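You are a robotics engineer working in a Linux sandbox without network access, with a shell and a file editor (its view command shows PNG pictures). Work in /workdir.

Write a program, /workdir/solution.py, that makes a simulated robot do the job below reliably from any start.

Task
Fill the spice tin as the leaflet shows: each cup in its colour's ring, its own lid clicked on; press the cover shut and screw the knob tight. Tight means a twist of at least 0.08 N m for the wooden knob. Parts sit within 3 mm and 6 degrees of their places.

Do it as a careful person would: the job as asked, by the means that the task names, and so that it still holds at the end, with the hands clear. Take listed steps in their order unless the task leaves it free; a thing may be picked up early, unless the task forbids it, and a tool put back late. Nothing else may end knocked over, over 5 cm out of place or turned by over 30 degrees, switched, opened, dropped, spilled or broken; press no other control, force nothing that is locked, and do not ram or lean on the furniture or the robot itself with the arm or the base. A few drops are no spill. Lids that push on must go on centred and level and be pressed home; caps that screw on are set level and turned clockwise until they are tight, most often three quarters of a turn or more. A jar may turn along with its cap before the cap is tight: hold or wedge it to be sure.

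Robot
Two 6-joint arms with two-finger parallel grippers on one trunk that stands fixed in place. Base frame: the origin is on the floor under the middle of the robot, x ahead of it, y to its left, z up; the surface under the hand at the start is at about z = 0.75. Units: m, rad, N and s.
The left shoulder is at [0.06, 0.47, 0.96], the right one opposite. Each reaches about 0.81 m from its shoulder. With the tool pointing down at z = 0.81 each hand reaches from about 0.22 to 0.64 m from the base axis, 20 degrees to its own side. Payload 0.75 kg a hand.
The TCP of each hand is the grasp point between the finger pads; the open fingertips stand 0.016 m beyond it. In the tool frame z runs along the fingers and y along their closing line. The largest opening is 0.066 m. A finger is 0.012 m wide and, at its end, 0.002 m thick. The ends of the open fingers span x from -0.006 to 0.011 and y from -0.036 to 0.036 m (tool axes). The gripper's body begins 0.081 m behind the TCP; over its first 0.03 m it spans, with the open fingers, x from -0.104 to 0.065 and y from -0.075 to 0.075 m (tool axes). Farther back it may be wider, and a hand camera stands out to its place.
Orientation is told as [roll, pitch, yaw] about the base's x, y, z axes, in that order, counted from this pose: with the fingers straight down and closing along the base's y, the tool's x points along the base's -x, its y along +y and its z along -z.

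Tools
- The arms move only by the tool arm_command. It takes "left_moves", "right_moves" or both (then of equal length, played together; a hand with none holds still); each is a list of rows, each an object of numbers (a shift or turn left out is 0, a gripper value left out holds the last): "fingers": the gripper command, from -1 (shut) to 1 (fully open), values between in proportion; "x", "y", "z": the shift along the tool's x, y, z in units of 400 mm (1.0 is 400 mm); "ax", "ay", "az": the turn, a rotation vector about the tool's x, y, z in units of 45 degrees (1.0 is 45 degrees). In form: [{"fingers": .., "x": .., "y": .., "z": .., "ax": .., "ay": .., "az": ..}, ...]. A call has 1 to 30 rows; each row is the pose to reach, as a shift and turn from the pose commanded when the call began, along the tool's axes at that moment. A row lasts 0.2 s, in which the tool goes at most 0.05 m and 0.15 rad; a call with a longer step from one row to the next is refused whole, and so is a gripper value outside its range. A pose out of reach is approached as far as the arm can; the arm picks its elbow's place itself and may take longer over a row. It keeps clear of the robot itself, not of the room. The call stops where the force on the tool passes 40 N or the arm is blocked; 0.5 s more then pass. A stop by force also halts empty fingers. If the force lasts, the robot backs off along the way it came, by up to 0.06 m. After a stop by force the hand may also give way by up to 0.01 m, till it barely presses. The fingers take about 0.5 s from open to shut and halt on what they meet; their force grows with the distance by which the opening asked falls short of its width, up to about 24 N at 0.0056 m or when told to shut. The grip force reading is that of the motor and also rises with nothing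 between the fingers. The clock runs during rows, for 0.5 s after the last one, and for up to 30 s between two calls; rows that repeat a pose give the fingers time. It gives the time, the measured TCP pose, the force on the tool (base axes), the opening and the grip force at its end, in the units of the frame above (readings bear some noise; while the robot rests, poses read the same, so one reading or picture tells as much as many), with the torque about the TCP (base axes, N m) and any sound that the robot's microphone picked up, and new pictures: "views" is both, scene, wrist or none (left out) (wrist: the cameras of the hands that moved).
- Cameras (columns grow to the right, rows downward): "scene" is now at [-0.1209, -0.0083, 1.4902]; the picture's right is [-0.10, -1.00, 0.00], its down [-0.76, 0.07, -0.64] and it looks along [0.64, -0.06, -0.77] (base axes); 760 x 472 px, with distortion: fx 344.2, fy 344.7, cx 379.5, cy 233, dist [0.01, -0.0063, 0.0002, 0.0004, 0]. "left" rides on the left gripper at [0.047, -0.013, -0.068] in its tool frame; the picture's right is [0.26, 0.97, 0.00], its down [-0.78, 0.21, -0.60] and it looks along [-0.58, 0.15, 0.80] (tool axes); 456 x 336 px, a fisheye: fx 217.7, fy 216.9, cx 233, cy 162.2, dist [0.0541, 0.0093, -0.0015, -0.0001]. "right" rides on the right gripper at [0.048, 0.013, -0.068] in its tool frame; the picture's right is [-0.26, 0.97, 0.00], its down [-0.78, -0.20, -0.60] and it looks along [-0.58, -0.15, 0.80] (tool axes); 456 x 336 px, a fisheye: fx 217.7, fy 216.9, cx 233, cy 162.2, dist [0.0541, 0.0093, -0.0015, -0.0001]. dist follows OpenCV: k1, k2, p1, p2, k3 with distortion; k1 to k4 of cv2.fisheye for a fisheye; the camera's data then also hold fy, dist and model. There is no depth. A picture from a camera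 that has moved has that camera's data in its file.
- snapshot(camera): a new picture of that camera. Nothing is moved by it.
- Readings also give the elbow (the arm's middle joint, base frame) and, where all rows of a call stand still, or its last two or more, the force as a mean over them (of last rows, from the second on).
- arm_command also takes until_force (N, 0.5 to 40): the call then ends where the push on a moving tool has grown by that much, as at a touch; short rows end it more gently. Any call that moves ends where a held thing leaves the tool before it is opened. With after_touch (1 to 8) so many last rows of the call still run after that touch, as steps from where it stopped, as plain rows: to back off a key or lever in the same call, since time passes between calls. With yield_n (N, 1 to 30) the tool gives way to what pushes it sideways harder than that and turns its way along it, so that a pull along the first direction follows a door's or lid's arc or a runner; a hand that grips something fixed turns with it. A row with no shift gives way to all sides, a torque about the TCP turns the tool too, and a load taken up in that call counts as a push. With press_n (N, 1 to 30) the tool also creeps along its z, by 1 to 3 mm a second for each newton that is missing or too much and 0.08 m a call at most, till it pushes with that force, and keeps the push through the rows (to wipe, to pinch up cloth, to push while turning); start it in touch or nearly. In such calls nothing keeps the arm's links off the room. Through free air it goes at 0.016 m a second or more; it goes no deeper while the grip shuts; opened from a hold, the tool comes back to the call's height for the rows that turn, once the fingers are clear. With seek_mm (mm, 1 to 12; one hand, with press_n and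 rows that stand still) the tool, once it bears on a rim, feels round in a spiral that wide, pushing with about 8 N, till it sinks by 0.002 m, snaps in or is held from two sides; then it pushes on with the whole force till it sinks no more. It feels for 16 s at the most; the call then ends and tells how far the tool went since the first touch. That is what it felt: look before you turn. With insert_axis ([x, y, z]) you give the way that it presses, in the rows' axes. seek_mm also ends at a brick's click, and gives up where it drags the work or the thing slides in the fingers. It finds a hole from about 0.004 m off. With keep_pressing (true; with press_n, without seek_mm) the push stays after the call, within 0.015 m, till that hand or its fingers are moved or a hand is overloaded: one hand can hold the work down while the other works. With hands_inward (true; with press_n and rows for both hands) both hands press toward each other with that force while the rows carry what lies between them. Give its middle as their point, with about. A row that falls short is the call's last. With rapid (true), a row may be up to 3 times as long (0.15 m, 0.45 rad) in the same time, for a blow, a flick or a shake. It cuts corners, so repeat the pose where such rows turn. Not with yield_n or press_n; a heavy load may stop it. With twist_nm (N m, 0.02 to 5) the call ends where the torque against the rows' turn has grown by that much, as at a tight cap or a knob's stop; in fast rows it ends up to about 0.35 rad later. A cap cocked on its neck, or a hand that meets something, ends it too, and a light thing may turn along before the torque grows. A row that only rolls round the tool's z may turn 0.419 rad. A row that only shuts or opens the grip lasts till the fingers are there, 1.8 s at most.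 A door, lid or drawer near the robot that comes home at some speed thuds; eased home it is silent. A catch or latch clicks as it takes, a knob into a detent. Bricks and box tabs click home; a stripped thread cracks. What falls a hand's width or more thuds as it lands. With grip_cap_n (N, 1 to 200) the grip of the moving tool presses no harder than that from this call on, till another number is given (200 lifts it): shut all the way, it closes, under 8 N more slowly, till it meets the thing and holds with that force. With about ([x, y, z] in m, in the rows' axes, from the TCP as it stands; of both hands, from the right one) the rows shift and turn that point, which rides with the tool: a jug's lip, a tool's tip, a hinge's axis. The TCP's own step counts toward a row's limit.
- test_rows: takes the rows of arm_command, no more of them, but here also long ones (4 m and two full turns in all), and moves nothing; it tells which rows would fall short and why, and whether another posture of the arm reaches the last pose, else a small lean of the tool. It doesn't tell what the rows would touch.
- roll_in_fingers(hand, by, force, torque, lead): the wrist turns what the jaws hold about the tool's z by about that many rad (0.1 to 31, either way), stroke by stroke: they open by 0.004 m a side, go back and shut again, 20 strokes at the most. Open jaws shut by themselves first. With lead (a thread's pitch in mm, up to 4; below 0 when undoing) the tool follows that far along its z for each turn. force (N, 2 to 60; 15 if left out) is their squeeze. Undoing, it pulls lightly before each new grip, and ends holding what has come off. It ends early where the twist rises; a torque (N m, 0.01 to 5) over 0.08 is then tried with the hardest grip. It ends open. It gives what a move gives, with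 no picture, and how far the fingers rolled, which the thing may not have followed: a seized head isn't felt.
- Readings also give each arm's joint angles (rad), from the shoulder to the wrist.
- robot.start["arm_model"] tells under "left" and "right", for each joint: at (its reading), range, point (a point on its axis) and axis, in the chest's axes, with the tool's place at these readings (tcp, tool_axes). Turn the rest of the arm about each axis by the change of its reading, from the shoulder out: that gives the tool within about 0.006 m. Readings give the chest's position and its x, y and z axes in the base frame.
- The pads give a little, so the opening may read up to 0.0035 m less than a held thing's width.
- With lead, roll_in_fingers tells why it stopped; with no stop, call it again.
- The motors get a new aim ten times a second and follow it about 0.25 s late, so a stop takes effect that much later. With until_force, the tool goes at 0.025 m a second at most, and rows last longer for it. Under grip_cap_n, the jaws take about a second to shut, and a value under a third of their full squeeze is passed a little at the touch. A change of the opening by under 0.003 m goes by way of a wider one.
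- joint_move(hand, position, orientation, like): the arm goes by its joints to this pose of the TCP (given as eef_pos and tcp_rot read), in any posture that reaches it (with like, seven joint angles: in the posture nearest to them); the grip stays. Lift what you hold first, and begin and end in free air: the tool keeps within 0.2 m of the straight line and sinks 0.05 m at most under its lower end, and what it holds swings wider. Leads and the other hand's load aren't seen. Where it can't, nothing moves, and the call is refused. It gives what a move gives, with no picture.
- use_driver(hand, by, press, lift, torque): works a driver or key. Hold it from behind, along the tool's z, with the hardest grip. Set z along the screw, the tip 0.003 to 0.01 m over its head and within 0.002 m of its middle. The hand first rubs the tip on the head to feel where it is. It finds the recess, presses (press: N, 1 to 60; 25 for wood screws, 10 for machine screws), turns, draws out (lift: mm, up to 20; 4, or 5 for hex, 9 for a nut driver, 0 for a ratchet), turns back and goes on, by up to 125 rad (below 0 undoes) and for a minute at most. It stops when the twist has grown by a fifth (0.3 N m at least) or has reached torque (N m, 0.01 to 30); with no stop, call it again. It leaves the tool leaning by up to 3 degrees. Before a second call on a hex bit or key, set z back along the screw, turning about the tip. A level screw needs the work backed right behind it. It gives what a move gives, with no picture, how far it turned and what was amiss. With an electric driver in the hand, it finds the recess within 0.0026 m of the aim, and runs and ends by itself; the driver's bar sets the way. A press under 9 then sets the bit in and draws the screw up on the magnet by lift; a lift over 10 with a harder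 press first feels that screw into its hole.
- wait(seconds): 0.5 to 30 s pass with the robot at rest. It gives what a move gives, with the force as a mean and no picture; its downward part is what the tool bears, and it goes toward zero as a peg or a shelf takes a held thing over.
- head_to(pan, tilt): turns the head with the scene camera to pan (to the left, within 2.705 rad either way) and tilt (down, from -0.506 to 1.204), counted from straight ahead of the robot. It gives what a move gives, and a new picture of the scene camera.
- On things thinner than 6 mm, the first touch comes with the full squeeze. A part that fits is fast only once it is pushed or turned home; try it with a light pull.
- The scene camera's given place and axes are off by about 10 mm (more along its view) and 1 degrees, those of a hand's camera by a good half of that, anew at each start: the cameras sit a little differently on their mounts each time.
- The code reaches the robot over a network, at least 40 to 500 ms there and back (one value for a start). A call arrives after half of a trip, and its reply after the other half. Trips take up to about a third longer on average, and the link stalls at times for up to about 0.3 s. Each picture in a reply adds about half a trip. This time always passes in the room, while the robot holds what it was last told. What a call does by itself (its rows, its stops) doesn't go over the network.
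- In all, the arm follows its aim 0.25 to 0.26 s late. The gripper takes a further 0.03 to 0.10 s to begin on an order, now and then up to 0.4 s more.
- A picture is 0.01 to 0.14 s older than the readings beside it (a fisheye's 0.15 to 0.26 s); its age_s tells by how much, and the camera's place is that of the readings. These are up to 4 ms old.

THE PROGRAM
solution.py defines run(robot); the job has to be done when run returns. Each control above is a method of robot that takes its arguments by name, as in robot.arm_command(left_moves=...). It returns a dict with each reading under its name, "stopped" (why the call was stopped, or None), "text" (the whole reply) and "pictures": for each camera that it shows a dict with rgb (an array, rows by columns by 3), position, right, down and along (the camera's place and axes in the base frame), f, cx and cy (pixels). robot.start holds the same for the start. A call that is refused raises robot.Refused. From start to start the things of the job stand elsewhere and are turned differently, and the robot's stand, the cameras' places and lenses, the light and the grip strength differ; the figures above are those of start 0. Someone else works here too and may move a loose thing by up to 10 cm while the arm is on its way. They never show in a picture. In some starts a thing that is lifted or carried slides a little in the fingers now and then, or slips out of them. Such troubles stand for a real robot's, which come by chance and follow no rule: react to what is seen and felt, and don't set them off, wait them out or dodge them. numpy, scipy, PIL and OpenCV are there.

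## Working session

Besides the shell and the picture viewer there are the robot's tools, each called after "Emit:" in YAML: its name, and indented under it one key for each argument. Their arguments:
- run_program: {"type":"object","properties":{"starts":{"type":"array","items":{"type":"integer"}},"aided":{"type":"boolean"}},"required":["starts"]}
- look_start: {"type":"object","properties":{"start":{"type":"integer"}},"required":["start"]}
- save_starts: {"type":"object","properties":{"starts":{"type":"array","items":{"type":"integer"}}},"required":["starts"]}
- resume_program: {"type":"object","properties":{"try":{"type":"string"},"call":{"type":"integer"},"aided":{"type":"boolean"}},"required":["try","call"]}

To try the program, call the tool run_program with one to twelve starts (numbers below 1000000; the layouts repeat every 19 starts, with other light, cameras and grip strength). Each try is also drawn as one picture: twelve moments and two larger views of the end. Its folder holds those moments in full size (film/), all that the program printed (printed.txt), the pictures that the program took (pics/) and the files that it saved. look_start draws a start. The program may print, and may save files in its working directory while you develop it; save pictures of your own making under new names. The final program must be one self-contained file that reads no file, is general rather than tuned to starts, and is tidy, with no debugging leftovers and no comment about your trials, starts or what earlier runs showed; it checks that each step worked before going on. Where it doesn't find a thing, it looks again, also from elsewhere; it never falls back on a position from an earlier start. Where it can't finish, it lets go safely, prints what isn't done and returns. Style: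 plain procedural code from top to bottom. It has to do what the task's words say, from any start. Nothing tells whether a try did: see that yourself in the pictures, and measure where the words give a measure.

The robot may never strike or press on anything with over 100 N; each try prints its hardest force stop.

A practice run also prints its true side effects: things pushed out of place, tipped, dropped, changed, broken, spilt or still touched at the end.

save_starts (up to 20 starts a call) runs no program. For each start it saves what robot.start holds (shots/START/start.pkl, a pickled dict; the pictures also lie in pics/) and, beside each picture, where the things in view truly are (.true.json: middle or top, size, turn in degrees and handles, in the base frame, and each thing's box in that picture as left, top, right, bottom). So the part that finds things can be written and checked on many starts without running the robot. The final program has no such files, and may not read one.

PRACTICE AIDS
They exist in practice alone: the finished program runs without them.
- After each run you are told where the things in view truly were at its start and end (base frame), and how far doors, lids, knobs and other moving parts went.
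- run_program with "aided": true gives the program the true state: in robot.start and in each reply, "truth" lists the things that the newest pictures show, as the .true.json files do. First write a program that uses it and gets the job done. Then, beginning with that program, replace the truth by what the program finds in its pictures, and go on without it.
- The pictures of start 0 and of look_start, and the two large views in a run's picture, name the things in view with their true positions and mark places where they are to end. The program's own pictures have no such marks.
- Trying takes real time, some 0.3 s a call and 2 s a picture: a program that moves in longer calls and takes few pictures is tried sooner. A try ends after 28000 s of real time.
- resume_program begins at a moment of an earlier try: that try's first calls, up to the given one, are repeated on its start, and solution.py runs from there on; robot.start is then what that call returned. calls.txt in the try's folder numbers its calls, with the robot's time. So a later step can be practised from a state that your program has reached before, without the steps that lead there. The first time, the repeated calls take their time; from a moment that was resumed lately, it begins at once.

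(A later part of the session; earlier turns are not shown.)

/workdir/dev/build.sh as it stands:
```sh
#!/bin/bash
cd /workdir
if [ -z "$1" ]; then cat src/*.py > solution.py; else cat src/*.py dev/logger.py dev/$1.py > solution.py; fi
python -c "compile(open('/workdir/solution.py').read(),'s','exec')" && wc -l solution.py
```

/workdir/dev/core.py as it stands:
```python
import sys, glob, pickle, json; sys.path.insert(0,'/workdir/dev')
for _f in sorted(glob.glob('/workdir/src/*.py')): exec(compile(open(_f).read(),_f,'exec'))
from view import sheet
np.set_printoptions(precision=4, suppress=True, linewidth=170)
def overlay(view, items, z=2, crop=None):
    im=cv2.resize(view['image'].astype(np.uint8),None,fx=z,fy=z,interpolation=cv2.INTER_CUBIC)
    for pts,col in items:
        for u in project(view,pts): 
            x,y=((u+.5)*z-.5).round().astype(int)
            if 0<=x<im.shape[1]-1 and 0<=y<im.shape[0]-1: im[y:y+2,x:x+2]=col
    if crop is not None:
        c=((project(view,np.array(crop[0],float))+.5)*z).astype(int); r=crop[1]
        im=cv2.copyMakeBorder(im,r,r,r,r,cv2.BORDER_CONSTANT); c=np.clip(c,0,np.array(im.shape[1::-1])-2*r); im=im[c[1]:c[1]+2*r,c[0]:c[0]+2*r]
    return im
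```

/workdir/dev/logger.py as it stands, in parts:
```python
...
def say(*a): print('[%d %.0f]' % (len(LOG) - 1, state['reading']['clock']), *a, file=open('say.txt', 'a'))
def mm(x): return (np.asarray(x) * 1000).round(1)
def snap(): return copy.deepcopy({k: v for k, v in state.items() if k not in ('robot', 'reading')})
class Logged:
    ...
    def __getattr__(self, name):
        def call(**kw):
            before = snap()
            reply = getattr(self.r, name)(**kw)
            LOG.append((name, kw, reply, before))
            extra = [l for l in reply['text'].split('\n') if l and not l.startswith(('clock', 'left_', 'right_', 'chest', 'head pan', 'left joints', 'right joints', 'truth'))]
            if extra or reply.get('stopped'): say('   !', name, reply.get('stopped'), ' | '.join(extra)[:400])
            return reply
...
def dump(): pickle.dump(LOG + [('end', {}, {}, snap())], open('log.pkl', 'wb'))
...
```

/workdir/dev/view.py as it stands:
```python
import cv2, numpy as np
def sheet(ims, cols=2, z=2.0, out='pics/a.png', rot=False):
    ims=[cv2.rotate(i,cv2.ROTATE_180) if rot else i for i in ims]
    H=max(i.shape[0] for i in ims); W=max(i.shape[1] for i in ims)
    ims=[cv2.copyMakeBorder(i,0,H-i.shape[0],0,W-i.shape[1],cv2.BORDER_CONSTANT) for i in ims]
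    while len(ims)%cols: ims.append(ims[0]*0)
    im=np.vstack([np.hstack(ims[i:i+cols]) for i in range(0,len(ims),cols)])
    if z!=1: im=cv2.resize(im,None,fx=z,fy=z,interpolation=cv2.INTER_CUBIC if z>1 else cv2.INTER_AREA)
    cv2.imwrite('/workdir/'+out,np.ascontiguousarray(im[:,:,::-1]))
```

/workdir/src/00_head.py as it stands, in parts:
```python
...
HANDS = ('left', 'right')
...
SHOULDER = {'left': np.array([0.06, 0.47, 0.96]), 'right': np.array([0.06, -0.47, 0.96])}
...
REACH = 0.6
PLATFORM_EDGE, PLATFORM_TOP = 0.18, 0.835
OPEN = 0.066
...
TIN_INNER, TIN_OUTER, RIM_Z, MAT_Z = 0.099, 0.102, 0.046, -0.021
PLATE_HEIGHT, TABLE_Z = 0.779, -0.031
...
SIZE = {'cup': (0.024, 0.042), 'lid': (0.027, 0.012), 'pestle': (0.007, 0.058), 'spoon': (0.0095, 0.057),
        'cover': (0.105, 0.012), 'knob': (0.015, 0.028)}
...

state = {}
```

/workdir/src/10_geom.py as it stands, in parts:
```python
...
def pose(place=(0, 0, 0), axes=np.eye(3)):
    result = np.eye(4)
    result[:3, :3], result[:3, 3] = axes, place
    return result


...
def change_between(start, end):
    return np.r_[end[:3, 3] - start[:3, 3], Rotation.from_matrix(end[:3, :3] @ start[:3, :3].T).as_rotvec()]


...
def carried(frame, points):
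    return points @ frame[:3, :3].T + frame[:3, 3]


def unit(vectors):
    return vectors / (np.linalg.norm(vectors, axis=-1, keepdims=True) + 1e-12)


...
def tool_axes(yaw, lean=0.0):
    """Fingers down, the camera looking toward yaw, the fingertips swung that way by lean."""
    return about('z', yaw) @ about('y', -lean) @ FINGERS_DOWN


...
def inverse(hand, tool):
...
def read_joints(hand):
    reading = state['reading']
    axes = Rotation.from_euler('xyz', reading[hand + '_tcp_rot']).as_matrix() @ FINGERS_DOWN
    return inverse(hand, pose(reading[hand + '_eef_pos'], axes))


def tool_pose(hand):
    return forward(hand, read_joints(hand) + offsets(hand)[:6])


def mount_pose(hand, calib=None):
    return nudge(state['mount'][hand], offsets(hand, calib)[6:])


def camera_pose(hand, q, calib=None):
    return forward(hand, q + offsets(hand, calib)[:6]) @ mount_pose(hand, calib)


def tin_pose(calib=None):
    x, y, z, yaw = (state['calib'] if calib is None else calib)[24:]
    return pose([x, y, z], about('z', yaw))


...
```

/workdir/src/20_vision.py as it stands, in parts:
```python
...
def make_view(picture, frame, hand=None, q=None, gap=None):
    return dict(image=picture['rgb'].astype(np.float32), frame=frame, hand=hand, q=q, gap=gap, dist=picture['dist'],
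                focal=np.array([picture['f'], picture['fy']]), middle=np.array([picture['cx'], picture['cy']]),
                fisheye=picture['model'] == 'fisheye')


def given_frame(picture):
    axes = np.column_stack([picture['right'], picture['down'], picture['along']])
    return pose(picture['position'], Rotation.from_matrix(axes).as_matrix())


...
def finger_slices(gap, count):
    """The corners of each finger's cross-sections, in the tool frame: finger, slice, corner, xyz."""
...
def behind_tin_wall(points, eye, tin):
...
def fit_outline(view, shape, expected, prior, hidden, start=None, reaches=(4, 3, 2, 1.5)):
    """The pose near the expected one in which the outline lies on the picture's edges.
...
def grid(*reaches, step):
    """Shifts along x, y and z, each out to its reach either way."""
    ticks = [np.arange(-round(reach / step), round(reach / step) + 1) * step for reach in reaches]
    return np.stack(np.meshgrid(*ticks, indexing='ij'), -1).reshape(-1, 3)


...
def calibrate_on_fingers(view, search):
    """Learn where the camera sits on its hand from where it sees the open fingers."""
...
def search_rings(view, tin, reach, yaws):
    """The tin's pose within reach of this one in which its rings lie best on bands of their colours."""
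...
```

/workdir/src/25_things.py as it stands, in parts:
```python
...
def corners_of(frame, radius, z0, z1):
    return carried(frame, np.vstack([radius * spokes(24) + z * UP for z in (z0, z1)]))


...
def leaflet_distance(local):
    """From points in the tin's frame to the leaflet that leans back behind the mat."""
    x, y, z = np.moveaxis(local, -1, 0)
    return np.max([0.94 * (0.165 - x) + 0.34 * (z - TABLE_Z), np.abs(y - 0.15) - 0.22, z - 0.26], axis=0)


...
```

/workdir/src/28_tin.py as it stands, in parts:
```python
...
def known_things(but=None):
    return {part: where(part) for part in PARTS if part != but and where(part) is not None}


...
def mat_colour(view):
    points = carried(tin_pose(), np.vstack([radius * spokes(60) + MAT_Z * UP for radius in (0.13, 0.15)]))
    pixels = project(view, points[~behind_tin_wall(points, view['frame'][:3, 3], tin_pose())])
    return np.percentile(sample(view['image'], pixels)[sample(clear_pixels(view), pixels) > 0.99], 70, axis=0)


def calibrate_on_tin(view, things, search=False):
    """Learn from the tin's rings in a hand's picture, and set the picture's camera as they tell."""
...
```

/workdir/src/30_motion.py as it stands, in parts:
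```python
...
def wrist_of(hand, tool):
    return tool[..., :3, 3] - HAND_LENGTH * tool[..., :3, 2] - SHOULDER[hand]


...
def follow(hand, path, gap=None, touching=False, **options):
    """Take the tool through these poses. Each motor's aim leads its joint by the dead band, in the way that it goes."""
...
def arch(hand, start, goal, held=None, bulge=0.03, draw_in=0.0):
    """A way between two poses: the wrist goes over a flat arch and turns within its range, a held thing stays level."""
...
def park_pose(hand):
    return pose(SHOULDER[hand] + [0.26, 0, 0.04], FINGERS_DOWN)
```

View /workdir/pics/a.png

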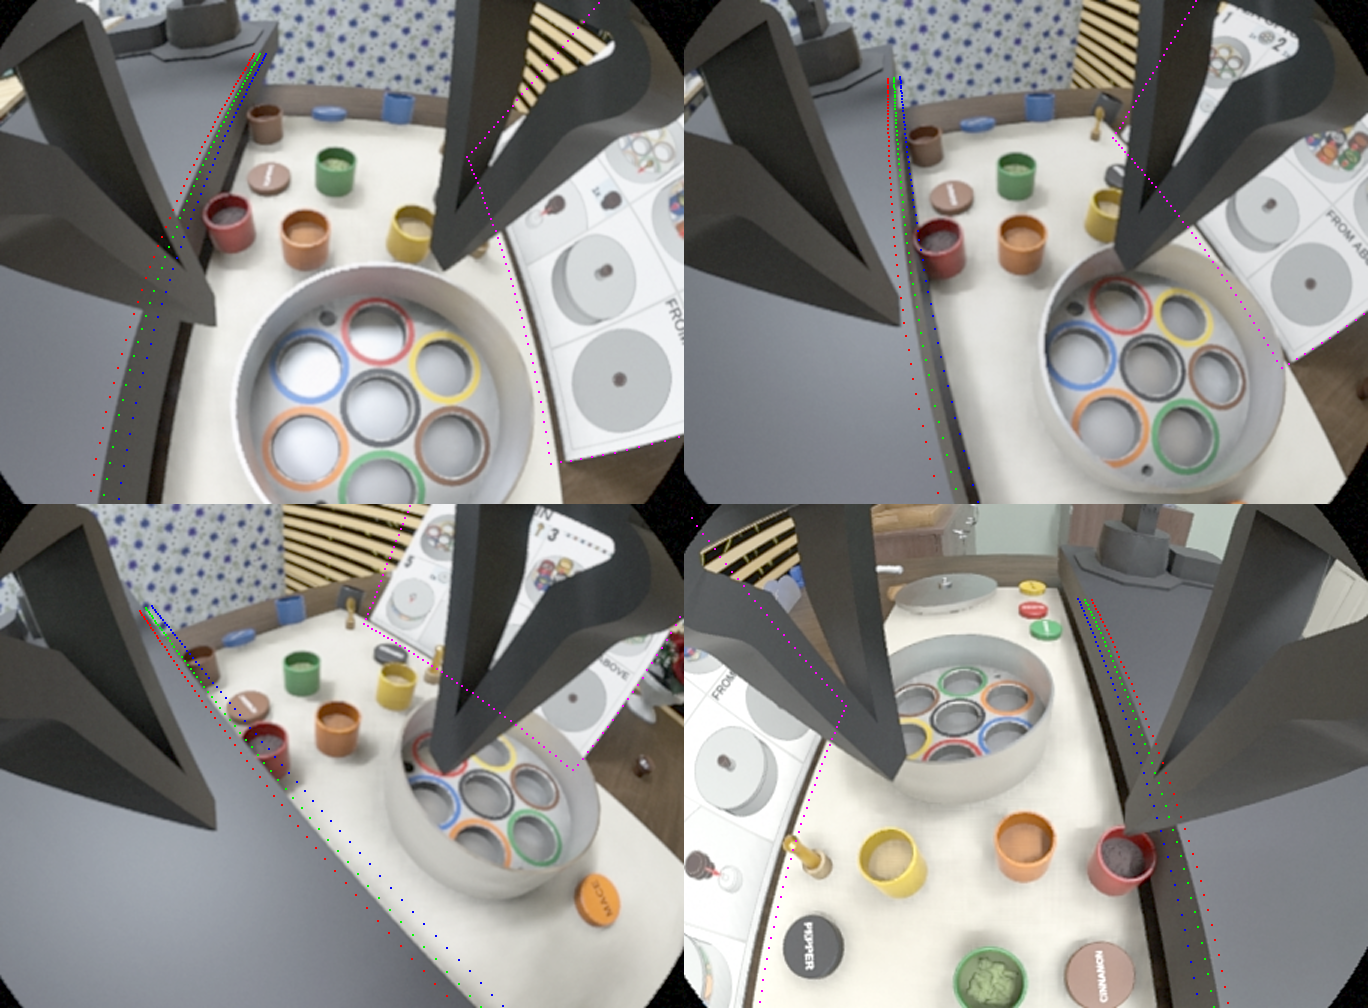

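```bash
cd /workdir; sed -i "s/PLATFORM_EDGE, PLATFORM_TOP = 0.18, 0.835/PLATFORM_EDGE, PLATFORM_TOP = 0.176, 0.833/" src/00_head.py
cat > src/35_plan.py <<'EOF'


# ---------------------------------------------------------------- planning

def hand_points(gap):
    """Points on the fingers, the camera and the gripper's body, in the tool frame."""
    fingers = finger_slices(gap, 24)
    fingers = np.concatenate([fingers, (fingers + np.roll(fingers, 1, 2)) / 2], 2).reshape(-1, 3)
    return np.vstack([fingers, grid(0.012, 0.024, 0, step=0.012) + [0.047, 0, -0.06],
                      grid(0.0875, 0.075, 0, step=0.0125) + [-0.0195, 0, -0.077]])


def clearance(points, things):
    """The least distance from these points to the tin, the leaflet, the platform and these things."""
    local = carried(np.linalg.inv(tin_pose()), points)
    gaps = [np.maximum(np.abs(np.hypot(*local[:, :2].T) - 0.1005) - 0.0015, local[:, 2] - RIM_Z).min(),
            leaflet_distance(local).min() - 0.003,
            np.maximum(points[:, 0] - PLATFORM_EDGE, points[:, 2] - PLATFORM_TOP).min() - 0.002]
    low = points[local[:, 2] < 0.1]
    for (_, kind), frame in things.items() if len(low) else ():
        x, y, z = ((low - frame[:3, 3]) @ frame[:3, :3]).T
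        gaps.append(np.maximum(np.hypot(x, y) - SIZE[kind][0], z - SIZE[kind][1]).min())
        if kind == 'cover':
            gaps.append(np.maximum(np.hypot(x, y) - 0.013, z - 0.032).min())
    return min(gaps)


def strain(hand, tool, reach=REACH):
    """0 for an easy posture, growing toward the arm's limits, and infinite beyond them."""
    stretch = np.linalg.norm(wrist_of(hand, tool))
    if not 0.2 < stretch < reach:
        return np.inf
    q = inverse(hand, tool)
    if abs(q[3]) > 1.35 or not 0.3 < q[4] < 2.05 or abs(q[5]) > 2.85:
        return np.inf
    return max(0, stretch - 0.57) * 12 + max(0, 0.7 - q[4]) + max(0, abs(q[5]) - 2.2) * 0.3 + abs(q[5]) * 0.02


def viewpoint(hand, target, yaw, distance):
    """A free pose from which the hand's camera sees the target between the fingers, looking about toward yaw."""
    mount, best = mount_pose(hand)[:3, 3], (np.inf, None)
    for turned in (0, -0.25, 0.25, -0.5, 0.5, -0.8, 0.8):
        for lean in (0, 0.15, 0.3, 0.45):
            for farther in (0, 0.04, 0.08):
                axes = tool_axes(yaw + turned, lean)
                tool = pose(target - axes @ (mount + (distance + farther) * unit([0, 0, 0.035] - mount)), axes)
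                cost = abs(turned) + 0.8 * lean + 5 * farther + strain(hand, tool)
                if cost < best[0] and tool[2, 3] > tin_pose()[2, 3] + 0.1 and \
                        clearance(carried(tool, hand_points(OPEN)), known_things()) > 0.025:
                    best = (cost, tool)
    return best[1]


def bearing_from(hand, place):
    return np.arctan2(*(place - SHOULDER[hand])[1::-1])


def travel(hand, goal, part=None, held=None, **options):
    """Go to a pose over the first arch that is free."""
    points, things = hand_points(OPEN)[::3], known_things(part)
    if part:
        points = np.vstack([points, corners_of(held, SIZE[part[1]][0], 0, SIZE[part[1]][1])])
    start, best = tool_pose(hand), (-np.inf, None)
    for bulge, draw_in in ((0.02, 0), (0.05, 0.05), (0.06, 0.12), (0.08, 0.2)):
        path = arch(hand, start, goal, held, bulge, draw_in)
        room = [clearance(carried(tool, points), things) for tool in path]
        best = max(best, (min(room), path), key=lambda option: option[0])
        if min(room) > min(0.02, room[0] - 0.002, room[-1] - 0.002):
            break
    state['room'] = best[0]
    return follow(hand, path if min(room) >= best[0] else best[1], **options)


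def park(hand):
    if np.linalg.norm(change_between(tool_pose(hand), park_pose(hand))) > 0.1:
        travel(hand, park_pose(hand), gap=OPEN)
EOF
cat > src/40_survey.py <<'EOF'


# ---------------------------------------------------------------- looking round

def look(hand):
    picture = state['robot'].snapshot(camera=hand)['pictures'][hand]
    q = read_joints(hand)
    view = make_view(picture, camera_pose(hand, q), hand, q, state['reading'][hand + '_finger_gap'])
    return dict(view, white=state['white'].get(hand))


def look_at(hand, target, yaw, distance):
    tool = viewpoint(hand, target, yaw, distance)
    if tool is None:
        return None
    park(HANDS[1 - HANDS.index(hand)])
    travel(hand, tool, gap=OPEN)
    return look(hand)


def scene_view():
    picture = state['robot'].snapshot(camera='scene')['pictures']['scene']
    return make_view(picture, given_frame(picture))


def find_tin():
    """Find the tin in the scene camera's picture, turning the head if need be, and tie that camera to it."""
    for turn_head in (None, (0.0, 0.9), (0.3, 0.8), (-0.3, 0.8)):
        if turn_head:
            state['reading'] = state['robot'].head_to(pan=turn_head[0], tilt=turn_head[1])
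        view = scene_view()
        tin = search_rings(view, pose([0.45, 0, PLATE_HEIGHT]), 0.35, np.radians(np.arange(-12, 13, 4)))
        seen, _, share, _ = fit_outline(view, rings_outline, tin, np.diag([0.01, 0.01, 0.012, 0.018, 0.018, 0.04]) ** 2,
                                        lambda points, eye: behind_tin_wall(points, eye, tin), reaches=(2, 1.5, 1.5, 1))
        if share > 0.6:
            state['calib'][24:] = *tin[:3, 3], np.arctan2(seen[1, 0], seen[0, 0])
            state['scene'] = np.linalg.inv(seen) @ view['frame']
            return view
    raise Unfinished('the tin is not to be seen')


def tie_to_tin(view):
    view['frame'] = tin_pose() @ state['scene']
    view['white'] = mat_colour(view)
    return view


def calibrate(hand):
    """Look at the tin from three sides, and at the fingers; gives the pictures."""
    views = []
    for turned, distance in ((0, 0.26), (0.9, 0.24), (-0.9, 0.24), (0.4, 0.3), (-0.4, 0.3)):
        middle = tin_pose()[:3, 3]
        view = look_at(hand, middle, bearing_from(hand, middle) + turned, distance) if len(views) < 3 else None
        if view and (calibrate_on_fingers(view, not views) or views) and calibrate_on_tin(view, {}, len(views) < 2):
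            views.append(view)
    if len(views) < 2:
        raise Unfinished(f'the {hand} camera does not make out the tin and its own fingers')
    state['white'][hand] = np.median([mat_colour(view) for view in views], axis=0)
    return views


def look_over_table(hand):
    """Pictures of this hand's side of the table, and of the places that the tin and the platform hide."""
    side, views = 1 if hand == 'left' else -1, []
    for x, y, yaw in ((0.14, 0.03, -1.2), (0.1, 0.33, 0), (-0.1, 0.36, 0.3), (-0.1, 0.15, -0.6)):
        target = carried(tin_pose(), np.array([x, side * y, MAT_Z]))
        view = look_at(hand, target, side * yaw, 0.28)
        if view:
            calibrate_on_tin(view, {})
            views.append(view)
    return views


def begin(robot):
    joint_and_mount = [0.01, 0.01, 0.01, 0.035, 0.035, 0.04, 0.004, 0.004, 0.006, 0.01, 0.01, 0.01]
    state.update(robot=robot, reading=robot.start, calib=np.r_[np.zeros(24), 0.45, 0, PLATE_HEIGHT, 0],
                 spread=np.diag(2 * joint_and_mount + [0.012, 0.012, 0.0015, 0.02]) ** 2,
                 slack={hand: np.zeros(6) for hand in HANDS}, loose={}, placed={}, white={})
    state['mount'] = {hand: np.linalg.inv(tool_pose(hand)) @ given_frame(robot.start['pictures'][hand]) for hand in HANDS}
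    for hand in HANDS:
        follow(hand, arch(hand, tool_pose(hand), park_pose(hand)), gap=OPEN)
    scene, views = find_tin(), []
    for hand in HANDS[::-1]:
        views += calibrate(hand) + look_over_table(hand)
    return scene, views
EOF
sed -i "s/^state = {}/state = {}\n\n\nclass Unfinished(Exception):\n    pass/" src/00_head.py
python - <<'EOF'
s=open('/workdir/dev/logger.py').read()
s=s.replace("if extra or reply.get('stopped'):","if name != 'snapshot' and (extra or reply.get('stopped')):")
s+='''
def traced(name, after):
    f = globals()[name]
    def g(*a, **k):
        r = f(*a, **k); after(r, *a, **k); return r
    globals()[name] = g
traced('calibrate_on_tin', lambda r, v, *a, **k: say('  tin', v['hand'], r, '%.2f' % state['fit'][0], state['fit'][1], mm(state['fit'][2])))
traced('travel', lambda r, h, goal, *a, **k: say(' travel', h, goal[:3, 3].round(3), 'room', mm(state['room']), 'err', mm(change_between(goal, tool_pose(h)))))
'''
open('/workdir/dev/logger.py','w').write(s)
EOF
cat > dev/e7.py <<'EOF'
def run(robot):
    try:
        scene, views = begin(Logged(robot))
        pickle.dump((snap(), scene, [{k: v[k].astype(np.uint8) if k == 'image' else v[k] for k in v if isinstance(k, str) and k != 'clear'} for v in views]), open('views.pkl', 'wb'))
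    finally:
        dump()
EOF
dev/build.sh e7
cat > dev/vp.py <<'EOF'
exec(open('/workdir/dev/core.py').read())
L=pickle.load(open('runs/009_start12/log.pkl','rb')); state.update(L[1][3]); state['placed']={}; state['loose']={}
for t in ((.45,-.06),(.35,-.01),(.45,-.16),(.4,.04),(.5,-.11),(.45,.04),(.35,-.11)):
    state['calib']=np.r_[np.zeros(24),t,0.779,0]; m=tin_pose()[:3,3]; print(t)
    for h in HANDS:
        side=1 if h=='left' else -1; o=[]
        for tg,yaw,d in [(m,bearing_from(h,m)+a,d) for a,d in((0, 0.26), (0.9, 0.24), (-0.9, 0.24))]+[(m+[x,side*y,MAT_Z],side*yaw,.28) for x,y,yaw in((0.14, 0.03, -1.2), (0.1, 0.33, 0), (-0.1, 0.36, 0.3), (-0.1, 0.15, -0.6))]:
            T=viewpoint(h,tg,yaw,d)
            o.append('-' if T is None else '%.1f/%.2f/%.2f'%(np.arctan2(-T[0,1],T[1,1])-yaw,np.arccos(-T[2,2]),T[2,3]))
        print('  ',h,' '.join(o))
EOF
python dev/vp.py
```

```text
915 solution.py
(0.45, -0.06)
   left 0.0/0.15/0.94 0.0/0.45/0.89 0.0/0.30/0.91 0.0/0.30/0.92 -0.0/0.00/0.94 0.0/0.00/0.94 0.0/0.00/0.94
   right 0.0/0.00/0.95 0.0/0.00/0.93 0.0/0.00/0.93 0.0/0.15/0.93 -0.0/0.00/0.94 0.0/0.00/0.94 0.0/0.00/0.94
(0.35, -0.01)
   left 0.0/0.00/0.95 0.0/0.00/0.93 0.0/0.00/0.93 0.0/0.15/0.93 -0.0/0.00/0.94 0.0/0.00/0.94 0.0/0.00/0.94
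   right 0.0/0.00/0.95 0.0/0.00/0.93 -0.0/0.00/0.93 0.0/0.00/0.94 -0.0/0.00/0.94 0.0/0.00/0.94 0.0/0.00/0.94
(0.45, -0.16)
   left 0.0/0.45/0.90 -0.5/0.45/0.89 0.5/0.45/0.89 0.0/0.45/0.92 -0.0/0.00/0.94 0.0/0.00/0.94 0.0/0.00/0.94
   right 0.0/0.00/0.95 0.0/0.00/0.93 0.0/0.00/0.93 0.0/0.00/0.94 -0.0/0.00/0.94 0.0/0.00/0.94 0.0/0.00/0.94
(0.4, 0.04)
   left 0.0/0.00/0.95 0.0/0.00/0.93 0.0/0.00/0.93 0.0/0.15/0.93 -0.0/0.00/0.94 0.0/0.00/0.94 0.0/0.00/0.94
   right 0.0/0.15/0.93 0.0/0.15/0.92 -0.0/0.30/0.91 0.0/0.30/0.91 -0.0/0.00/0.94 0.0/0.00/0.94 0.0/0.00/0.94
(0.5, -0.11)
   left 0.0/0.45/0.90 -0.5/0.45/0.89 0.2/0.45/0.89 0.0/0.45/0.92 -0.0/0.00/0.94 0.0/0.00/0.94 0.0/0.00/0.94
   right 0.0/0.00/0.95 0.0/0.00/0.93 0.0/0.00/0.93 0.0/0.30/0.91 -0.0/0.00/0.94 0.0/0.00/0.94 0.0/0.00/0.94
(0.45, 0.04)
   left 0.0/0.00/0.95 0.0/0.15/0.92 0.0/0.00/0.93 0.0/0.15/0.93 -0.0/0.00/0.94 0.0/0.00/0.94 0.0/0.00/0.94
   right 0.0/0.15/0.93 0.0/0.30/0.91 0.0/0.45/0.89 0.0/0.30/0.91 -0.0/0.00/0.94 0.0/0.00/0.94 0.0/0.00/0.94
(0.35, -0.11)
   left 0.0/0.15/0.94 0.0/0.45/0.89 0.0/0.30/0.91 0.0/0.30/0.92 -0.0/0.00/0.94 0.0/0.00/0.94 0.0/0.00/0.94
   right 0.0/0.00/0.95 0.0/0.00/0.93 0.0/0.00/0.93 0.0/0.00/0.94 -0.0/0.00/0.94 0.0/0.00/0.94 0.0/0.00/0.94
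```

Emit:
run_program:
  starts: [31,33,24,22,34]
  aided: true

```text
start 31: the program ran to its end; ended at 79 s after 33 calls; force stops 0; side effects: none; picture: runs/010_start31/film.png
truly, at the start (base frame, m): green spice cup middle [0.31, 0.15, 0.779], turned -90.0 degrees; brown spice cup middle [0.211, 0.25, 0.779], turned 171.0 degrees; yellow spice cup middle [0.39, 0.06, 0.779], turned -90.0 degrees; red spice cup middle [0.205, 0.062, 0.779], turned 110.0 degrees; blue spice cup middle [0.407, 0.327, 0.776], turned -114.0 degrees; orange spice cup middle [0.283, 0.045, 0.779], turned 119.0 degrees; black spice cup middle [0.527, 0.307, 0.776], turned -130.0 degrees; brass spice spoon middle [0.47, 0.24, 0.786], turned -90.0 degrees; brass pestle middle [0.47, 0.06, 0.787], turned -90.0 degrees; green cup lid middle [0.23, -0.33, 0.764], turned -90.0 degrees; brown cup lid middle [0.23, 0.15, 0.764], turned -90.0 degrees; yellow cup lid middle [0.24, -0.509, 0.764], turned -81.0 degrees; red cup lid middle [0.246, -0.404, 0.764], turned 3.0 degrees; blue cup lid middle [0.298, 0.313, 0.763], turned 33.0 degrees; orange cup lid middle [0.36, -0.269, 0.764], turned 63.0 degrees; black cup lid middle [0.459, 0.133, 0.764], turned 103.0 degrees
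truly, at the end (base frame, m): green spice cup middle [0.31, 0.15, 0.779], turned -90.0 degrees; brown spice cup middle [0.211, 0.25, 0.779], turned 171.0 degrees; yellow spice cup middle [0.39, 0.06, 0.779], turned -90.0 degrees; red spice cup middle [0.205, 0.062, 0.779], turned 110.0 degrees; blue spice cup middle [0.407, 0.327, 0.776], turned -114.0 degrees; orange spice cup middle [0.283, 0.045, 0.779], turned 119.0 degrees; black spice cup middle [0.527, 0.307, 0.776], turned -130.0 degrees; brass pestle middle [0.47, 0.06, 0.787], turned -90.0 degrees; green cup lid middle [0.23, -0.33, 0.764], turned -90.0 degrees; brown cup lid middle [0.23, 0.15, 0.764], turned -90.0 degrees; yellow cup lid middle [0.24, -0.509, 0.764], turned -81.0 degrees; red cup lid middle [0.246, -0.404, 0.764], turned 3.0 degrees; blue cup lid middle [0.298, 0.313, 0.763], turned 33.0 degrees; orange cup lid middle [0.36, -0.269, 0.764], turned 63.0 degrees; black cup lid middle [0.459, 0.133, 0.764], turned 103.0 degrees; tin cover middle [0.417, -0.507, 0.775], turned 168.0 degrees

start 33: the program ran to its end; ended at 65 s after 32 calls; force stops 0; side effects: none; picture: runs/010_start33/film.png
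truly, at the start (base frame, m): green spice cup middle [0.332, 0.234, 0.779], turned 44.0 degrees; brown spice cup middle [0.208, 0.379, 0.779], turned 74.0 degrees; yellow spice cup middle [0.39, 0.16, 0.779], turned -90.0 degrees; red spice cup middle [0.318, 0.329, 0.779], turned -89.0 degrees; blue spice cup middle [0.401, 0.395, 0.779], turned 79.0 degrees; orange spice cup middle [0.288, 0.139, 0.779], turned -40.0 degrees; black spice cup middle [0.469, 0.424, 0.776], turned -173.0 degrees; brass spice spoon middle [0.47, 0.34, 0.786], turned -90.0 degrees; brass pestle middle [0.47, 0.16, 0.787], turned -90.0 degrees; green cup lid middle [0.23, -0.23, 0.764], turned -90.0 degrees; brown cup lid middle [0.23, 0.25, 0.764], turned -90.0 degrees; yellow cup lid middle [0.23, -0.39, 0.764], turned -90.0 degrees; red cup lid middle [0.23, -0.31, 0.764], turned -90.0 degrees; blue cup lid middle [0.289, 0.425, 0.761], turned 11.0 degrees; orange cup lid middle [0.23, -0.15, 0.764], turned -90.0 degrees; black cup lid middle [0.408, 0.237, 0.764], turned 6.0 degrees
truly, at the end (base frame, m): green spice cup middle [0.332, 0.234, 0.779], turned 44.0 degrees; brown spice cup middle [0.208, 0.379, 0.779], turned 74.0 degrees; yellow spice cup middle [0.39, 0.16, 0.779], turned -90.0 degrees; red spice cup middle [0.318, 0.329, 0.779], turned -89.0 degrees; blue spice cup middle [0.401, 0.395, 0.779], turned 79.0 degrees; orange spice cup middle [0.288, 0.139, 0.779], turned -40.0 degrees; black spice cup middle [0.469, 0.424, 0.776], turned -173.0 degrees; brass pestle middle [0.47, 0.16, 0.787], turned -90.0 degrees; green cup lid middle [0.23, -0.23, 0.764], turned -90.0 degrees; brown cup lid middle [0.23, 0.25, 0.764], turned -90.0 degrees; yellow cup lid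 middle [0.23, -0.39, 0.764], turned -90.0 degrees; red cup lid middle [0.23, -0.31, 0.764], turned -90.0 degrees; blue cup lid middle [0.289, 0.425, 0.761], turned 11.0 degrees; orange cup lid middle [0.23, -0.15, 0.764], turned -90.0 degrees; black cup lid middle [0.408, 0.237, 0.764], turned 6.0 degrees; tin cover middle [0.402, -0.345, 0.775], turned 72.0 degrees

start 24: the program ran to its end; ended at 70 s after 32 calls; force stops 0; side effects: none; picture: runs/010_start24/film.png
truly, at the start (base frame, m): green spice cup middle [0.613, 0.352, 0.779], turned 176.0 degrees; brown spice cup middle [0.309, 0.328, 0.779], turned 159.0 degrees; yellow spice cup middle [0.398, 0.092, 0.779], turned -45.0 degrees; red spice cup middle [0.308, 0.125, 0.779], turned 60.0 degrees; blue spice cup middle [0.36, 0.2, 0.779], turned 163.0 degrees; orange spice cup middle [0.525, 0.372, 0.776], turned 10.0 degrees; black spice cup middle [0.476, 0.085, 0.779], turned -180.0 degrees; brass spice spoon middle [0.57, 0.29, 0.786], turned -90.0 degrees; brass pestle middle [0.57, 0.11, 0.787], turned -90.0 degrees; green cup lid middle [0.33, -0.28, 0.764], turned -90.0 degrees; brown cup lid middle [0.49, 0.197, 0.764], turned 118.0 degrees; yellow cup lid middle [0.336, -0.451, 0.764], turned -136.0 degrees; red cup lid middle [0.33, -0.36, 0.764], turned -90.0 degrees; blue cup lid middle [0.428, 0.346, 0.764], turned -5.0 degrees; orange cup lid middle [0.33, -0.2, 0.764], turned -90.0 degrees; black cup lid middle [0.574, 0.16, 0.764], turned -90.0 degrees
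truly, at the end (base frame, m): green spice cup middle [0.613, 0.352, 0.779], turned 176.0 degrees; brown spice cup middle [0.309, 0.328, 0.779], turned 159.0 degrees; yellow spice cup middle [0.398, 0.092, 0.779], turned -45.0 degrees; red spice cup middle [0.308, 0.125, 0.779], turned 60.0 degrees; blue spice cup middle [0.36, 0.2, 0.779], turned 163.0 degrees; orange spice cup middle [0.525, 0.372, 0.776], turned 10.0 degrees; black spice cup middle [0.476, 0.085, 0.779], turned -180.0 degrees; brass pestle middle [0.57, 0.11, 0.787], turned -90.0 degrees; green cup lid middle [0.33, -0.28, 0.764], turned -90.0 degrees; yellow cup lid middle [0.336, -0.451, 0.764], turned -136.0 degrees; red cup lid middle [0.33, -0.36, 0.764], turned -90.0 degrees; blue cup lid middle [0.428, 0.346, 0.764], turned -5.0 degrees; orange cup lid middle [0.33, -0.2, 0.764], turned -90.0 degrees; black cup lid middle [0.574, 0.16, 0.764], turned -90.0 degrees; tin cover middle [0.523, -0.39, 0.775], turned -176.0 degrees; wooden knob middle [0.663, -0.215, 0.764], turned -23.0 degrees

start 22: the program ran to its end; ended at 75 s after 32 calls; force stops 0; side effects: none; picture: runs/010_start22/film.png
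truly, at the start (base frame, m): green spice cup middle [0.366, 0.422, 0.776], turned -52.0 degrees; brown spice cup middle [0.482, 0.257, 0.779], turned 29.0 degrees; yellow spice cup middle [0.49, 0.16, 0.779], turned -90.0 degrees; red spice cup middle [0.33, 0.16, 0.779], turned -90.0 degrees; blue spice cup middle [0.327, 0.293, 0.779], turned -169.0 degrees; orange spice cup middle [0.403, 0.21, 0.779], turned 165.0 degrees; black spice cup middle [0.531, 0.421, 0.777], turned 4.0 degrees; brass spice spoon middle [0.57, 0.34, 0.786], turned -90.0 degrees; brass pestle middle [0.57, 0.16, 0.787], turned -90.0 degrees; green cup lid middle [0.421, -0.184, 0.764], turned -149.0 degrees; brown cup lid middle [0.612, 0.407, 0.761], turned 100.0 degrees; yellow cup lid middle [0.309, -0.383, 0.764], turned 100.0 degrees; red cup lid middle [0.33, -0.31, 0.764], turned -90.0 degrees; blue cup lid middle [0.41, 0.34, 0.764], turned -90.0 degrees; orange cup lid middle [0.323, -0.185, 0.764], turned -175.0 degrees; black cup lid middle [0.57, 0.25, 0.764], turned -90.0 degrees
truly, at the end (base frame, m): green spice cup middle [0.366, 0.422, 0.776], turned -52.0 degrees; brown spice cup middle [0.482, 0.257, 0.779], turned 29.0 degrees; yellow spice cup middle [0.49, 0.16, 0.779], turned -90.0 degrees; red spice cup middle [0.33, 0.16, 0.779], turned -90.0 degrees; blue spice cup middle [0.327, 0.293, 0.779], turned -169.0 degrees; orange spice cup middle [0.403, 0.21, 0.779], turned 165.0 degrees; black spice cup middle [0.531, 0.421, 0.777], turned 4.0 degrees; brass pestle middle [0.57, 0.16, 0.787], turned -90.0 degrees; green cup lid middle [0.421, -0.184, 0.764], turned -149.0 degrees; brown cup lid middle [0.612, 0.407, 0.761], turned 100.0 degrees; yellow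 cup lid middle [0.309, -0.383, 0.764], turned 100.0 degrees; red cup lid middle [0.33, -0.31, 0.764], turned -90.0 degrees; blue cup lid middle [0.41, 0.34, 0.764], turned -90.0 degrees; orange cup lid middle [0.323, -0.185, 0.764], turned -175.0 degrees; tin cover middle [0.517, -0.397, 0.775], turned 94.0 degrees; wooden knob middle [0.591, -0.015, 0.772], turned 102.0 degrees

start 34: the program ran to its end; ended at 70 s after 32 calls; force stops 0; side effects: none; picture: runs/010_start34/film.png
truly, at the start (base frame, m): green spice cup middle [0.46, 0.15, 0.779], turned -90.0 degrees; brown spice cup middle [0.429, 0.322, 0.776], turned -108.0 degrees; yellow spice cup middle [0.542, 0.044, 0.779], turned 3.0 degrees; red spice cup middle [0.38, 0.06, 0.779], turned -90.0 degrees; blue spice cup middle [0.547, 0.218, 0.779], turned -2.0 degrees; orange spice cup middle [0.357, -0.02, 0.779], turned 87.0 degrees; black spice cup middle [0.586, 0.326, 0.776], turned -13.0 degrees; brass spice spoon middle [0.62, 0.24, 0.786], turned -90.0 degrees; brass pestle middle [0.62, 0.06, 0.787], turned -90.0 degrees; green cup lid middle [0.38, -0.33, 0.764], turned -90.0 degrees; brown cup lid middle [0.362, 0.235, 0.764], turned 128.0 degrees; yellow cup lid middle [0.365, -0.51, 0.764], turned -4.0 degrees; red cup lid middle [0.38, -0.41, 0.764], turned -90.0 degrees; blue cup lid middle [0.46, 0.24, 0.764], turned -90.0 degrees; orange cup lid middle [0.38, -0.25, 0.764], turned -90.0 degrees; black cup lid middle [0.565, 0.138, 0.764], turned -61.0 degrees
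truly, at the end (base frame, m): green spice cup middle [0.46, 0.15, 0.779], turned -90.0 degrees; brown spice cup middle [0.429, 0.322, 0.776], turned -108.0 degrees; yellow spice cup middle [0.542, 0.044, 0.779], turned 3.0 degrees; red spice cup middle [0.38, 0.06, 0.779], turned -90.0 degrees; blue spice cup middle [0.547, 0.218, 0.779], turned -2.0 degrees; orange spice cup middle [0.357, -0.02, 0.779], turned 87.0 degrees; black spice cup middle [0.586, 0.326, 0.776], turned -13.0 degrees; brass pestle middle [0.62, 0.06, 0.787], turned -90.0 degrees; green cup lid middle [0.38, -0.33, 0.764], turned -90.0 degrees; brown cup lid middle [0.362, 0.235, 0.764], turned 128.0 degrees; yellow cup lid middle [0.365, -0.51, 0.764], turned -4.0 degrees; red cup lid middle [0.38, -0.41, 0.764], turned -90.0 degrees; blue cup lid middle [0.46, 0.24, 0.764], turned -90.0 degrees; orange cup lid middle [0.38, -0.25, 0.764], turned -90.0 degrees; black cup lid middle [0.565, 0.138, 0.764], turned -61.0 degrees; tin cover middle [0.614, -0.465, 0.774], turned 115.0 degrees
```

```bash
cd /workdir; cut -c1-150 runs/010_start34/say.txt | grep -v travel; grep -h travel runs/010_start34/say.txt | cut -c1-140| head -8; python - <<'EOF'
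import pickle,glob
seen={}
for f in sorted(glob.glob('runs/010*/log.pkl')):
    for e in pickle.load(open(f,'rb')):
        for t in e[2].get('truth',[]) or []:
            if 'cup' not in t['name'] and 'brass' not in t['name']: seen[(f[9:16],t['name'])]={k:v for k,v in t.items() if k not in('box','name')}
for k,v in seen.items(): print(k,v)
EOF
```

```text
[5 11]   tin right True 0.91 372 [ 1.3  1.  -0.8 11.2 14.5  7.1]
[7 15]   tin right True 0.93 366 [ 0.5 -1.3 -0.  -0.  -1.8 -0.8]
[9 22]   tin right True 0.94 363 [-0.2  1.   0.2 -0.2  0.7  0.2]
[11 28]   tin right True 0.86 200 [ 0.  -0.8 -0.  -0.4 -1.3 -0.5]
[13 32]   tin right False 0.00 0 [0. 0. 0. 0. 0. 0.]
[15 35]   tin right False 0.00 0 [0. 0. 0. 0. 0. 0.]
[17 38]   tin right True 0.80 221 [-0.5 -0.1 -0.4  0.7 -0.1 -0.1]
[20 46]   tin left True 0.88 279 [ 1.1 11.7 -7.7 37.1  4.4  1.5]
[22 50]   tin left True 0.93 304 [ 0.  -0.9  1.2 -1.6 -3.6  1.4]
[24 55]   tin left True 0.92 297 [ 1.7  0.  -0.   0.3 -1.4  0.3]
[26 58]   tin left True 0.88 162 [ 0.4 -0.1 -0.4  0.1  0.3  0.1]
[28 62]   tin left False 0.00 0 [0. 0. 0. 0. 0. 0.]
[30 66]   tin left False 0.73 8 [ 0.5  0.2  0.1  0.3 -0.7  0.2]
[32 70]   tin left True 0.84 247 [ 0.2  0.4  0.   1.  -0.9 -0.4]
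[4 11]  travel right [ 0.437 -0.137  0.946] room 105.3 err [-0.7 -0.8  0.7 -5.5  1.9  3.5]
[6 15]  travel right [ 0.485 -0.166  0.923] room 82.3 err [-0.7  0.  -0.2  4.7 -5.4 -2.4]
[8 22]  travel right [ 0.45  -0.087  0.923] room 82.2 err [-1.7 -1.3 -2.6 -9.6 10.7  5. ]
[10 28]  travel right [ 0.577 -0.248  0.909] room 66.2 err [-0.8 -1.6 -1.6 -3.3  2.4 -6.4]
[12 32]  travel right [ 0.528 -0.423  0.938] room 68.8 err [ 0.8  1.  -2.  -1.7  1.1  1.3]
[14 35]  travel right [ 0.337 -0.433  0.938] room 126.7 err [ 0.8  0.5 -0.1  1.6  5.7  2.6]
[16 38]  travel right [ 0.329 -0.286  0.938] room 115.5 err [-0.1 -2.6 -0.4 -2.1 -1.6 -3.5]
[18 42]  travel right [ 0.32 -0.47  1.  ] room 119.2 err [ 0.7  1.7 -0.2  1.  -9.9 -1.4]
```

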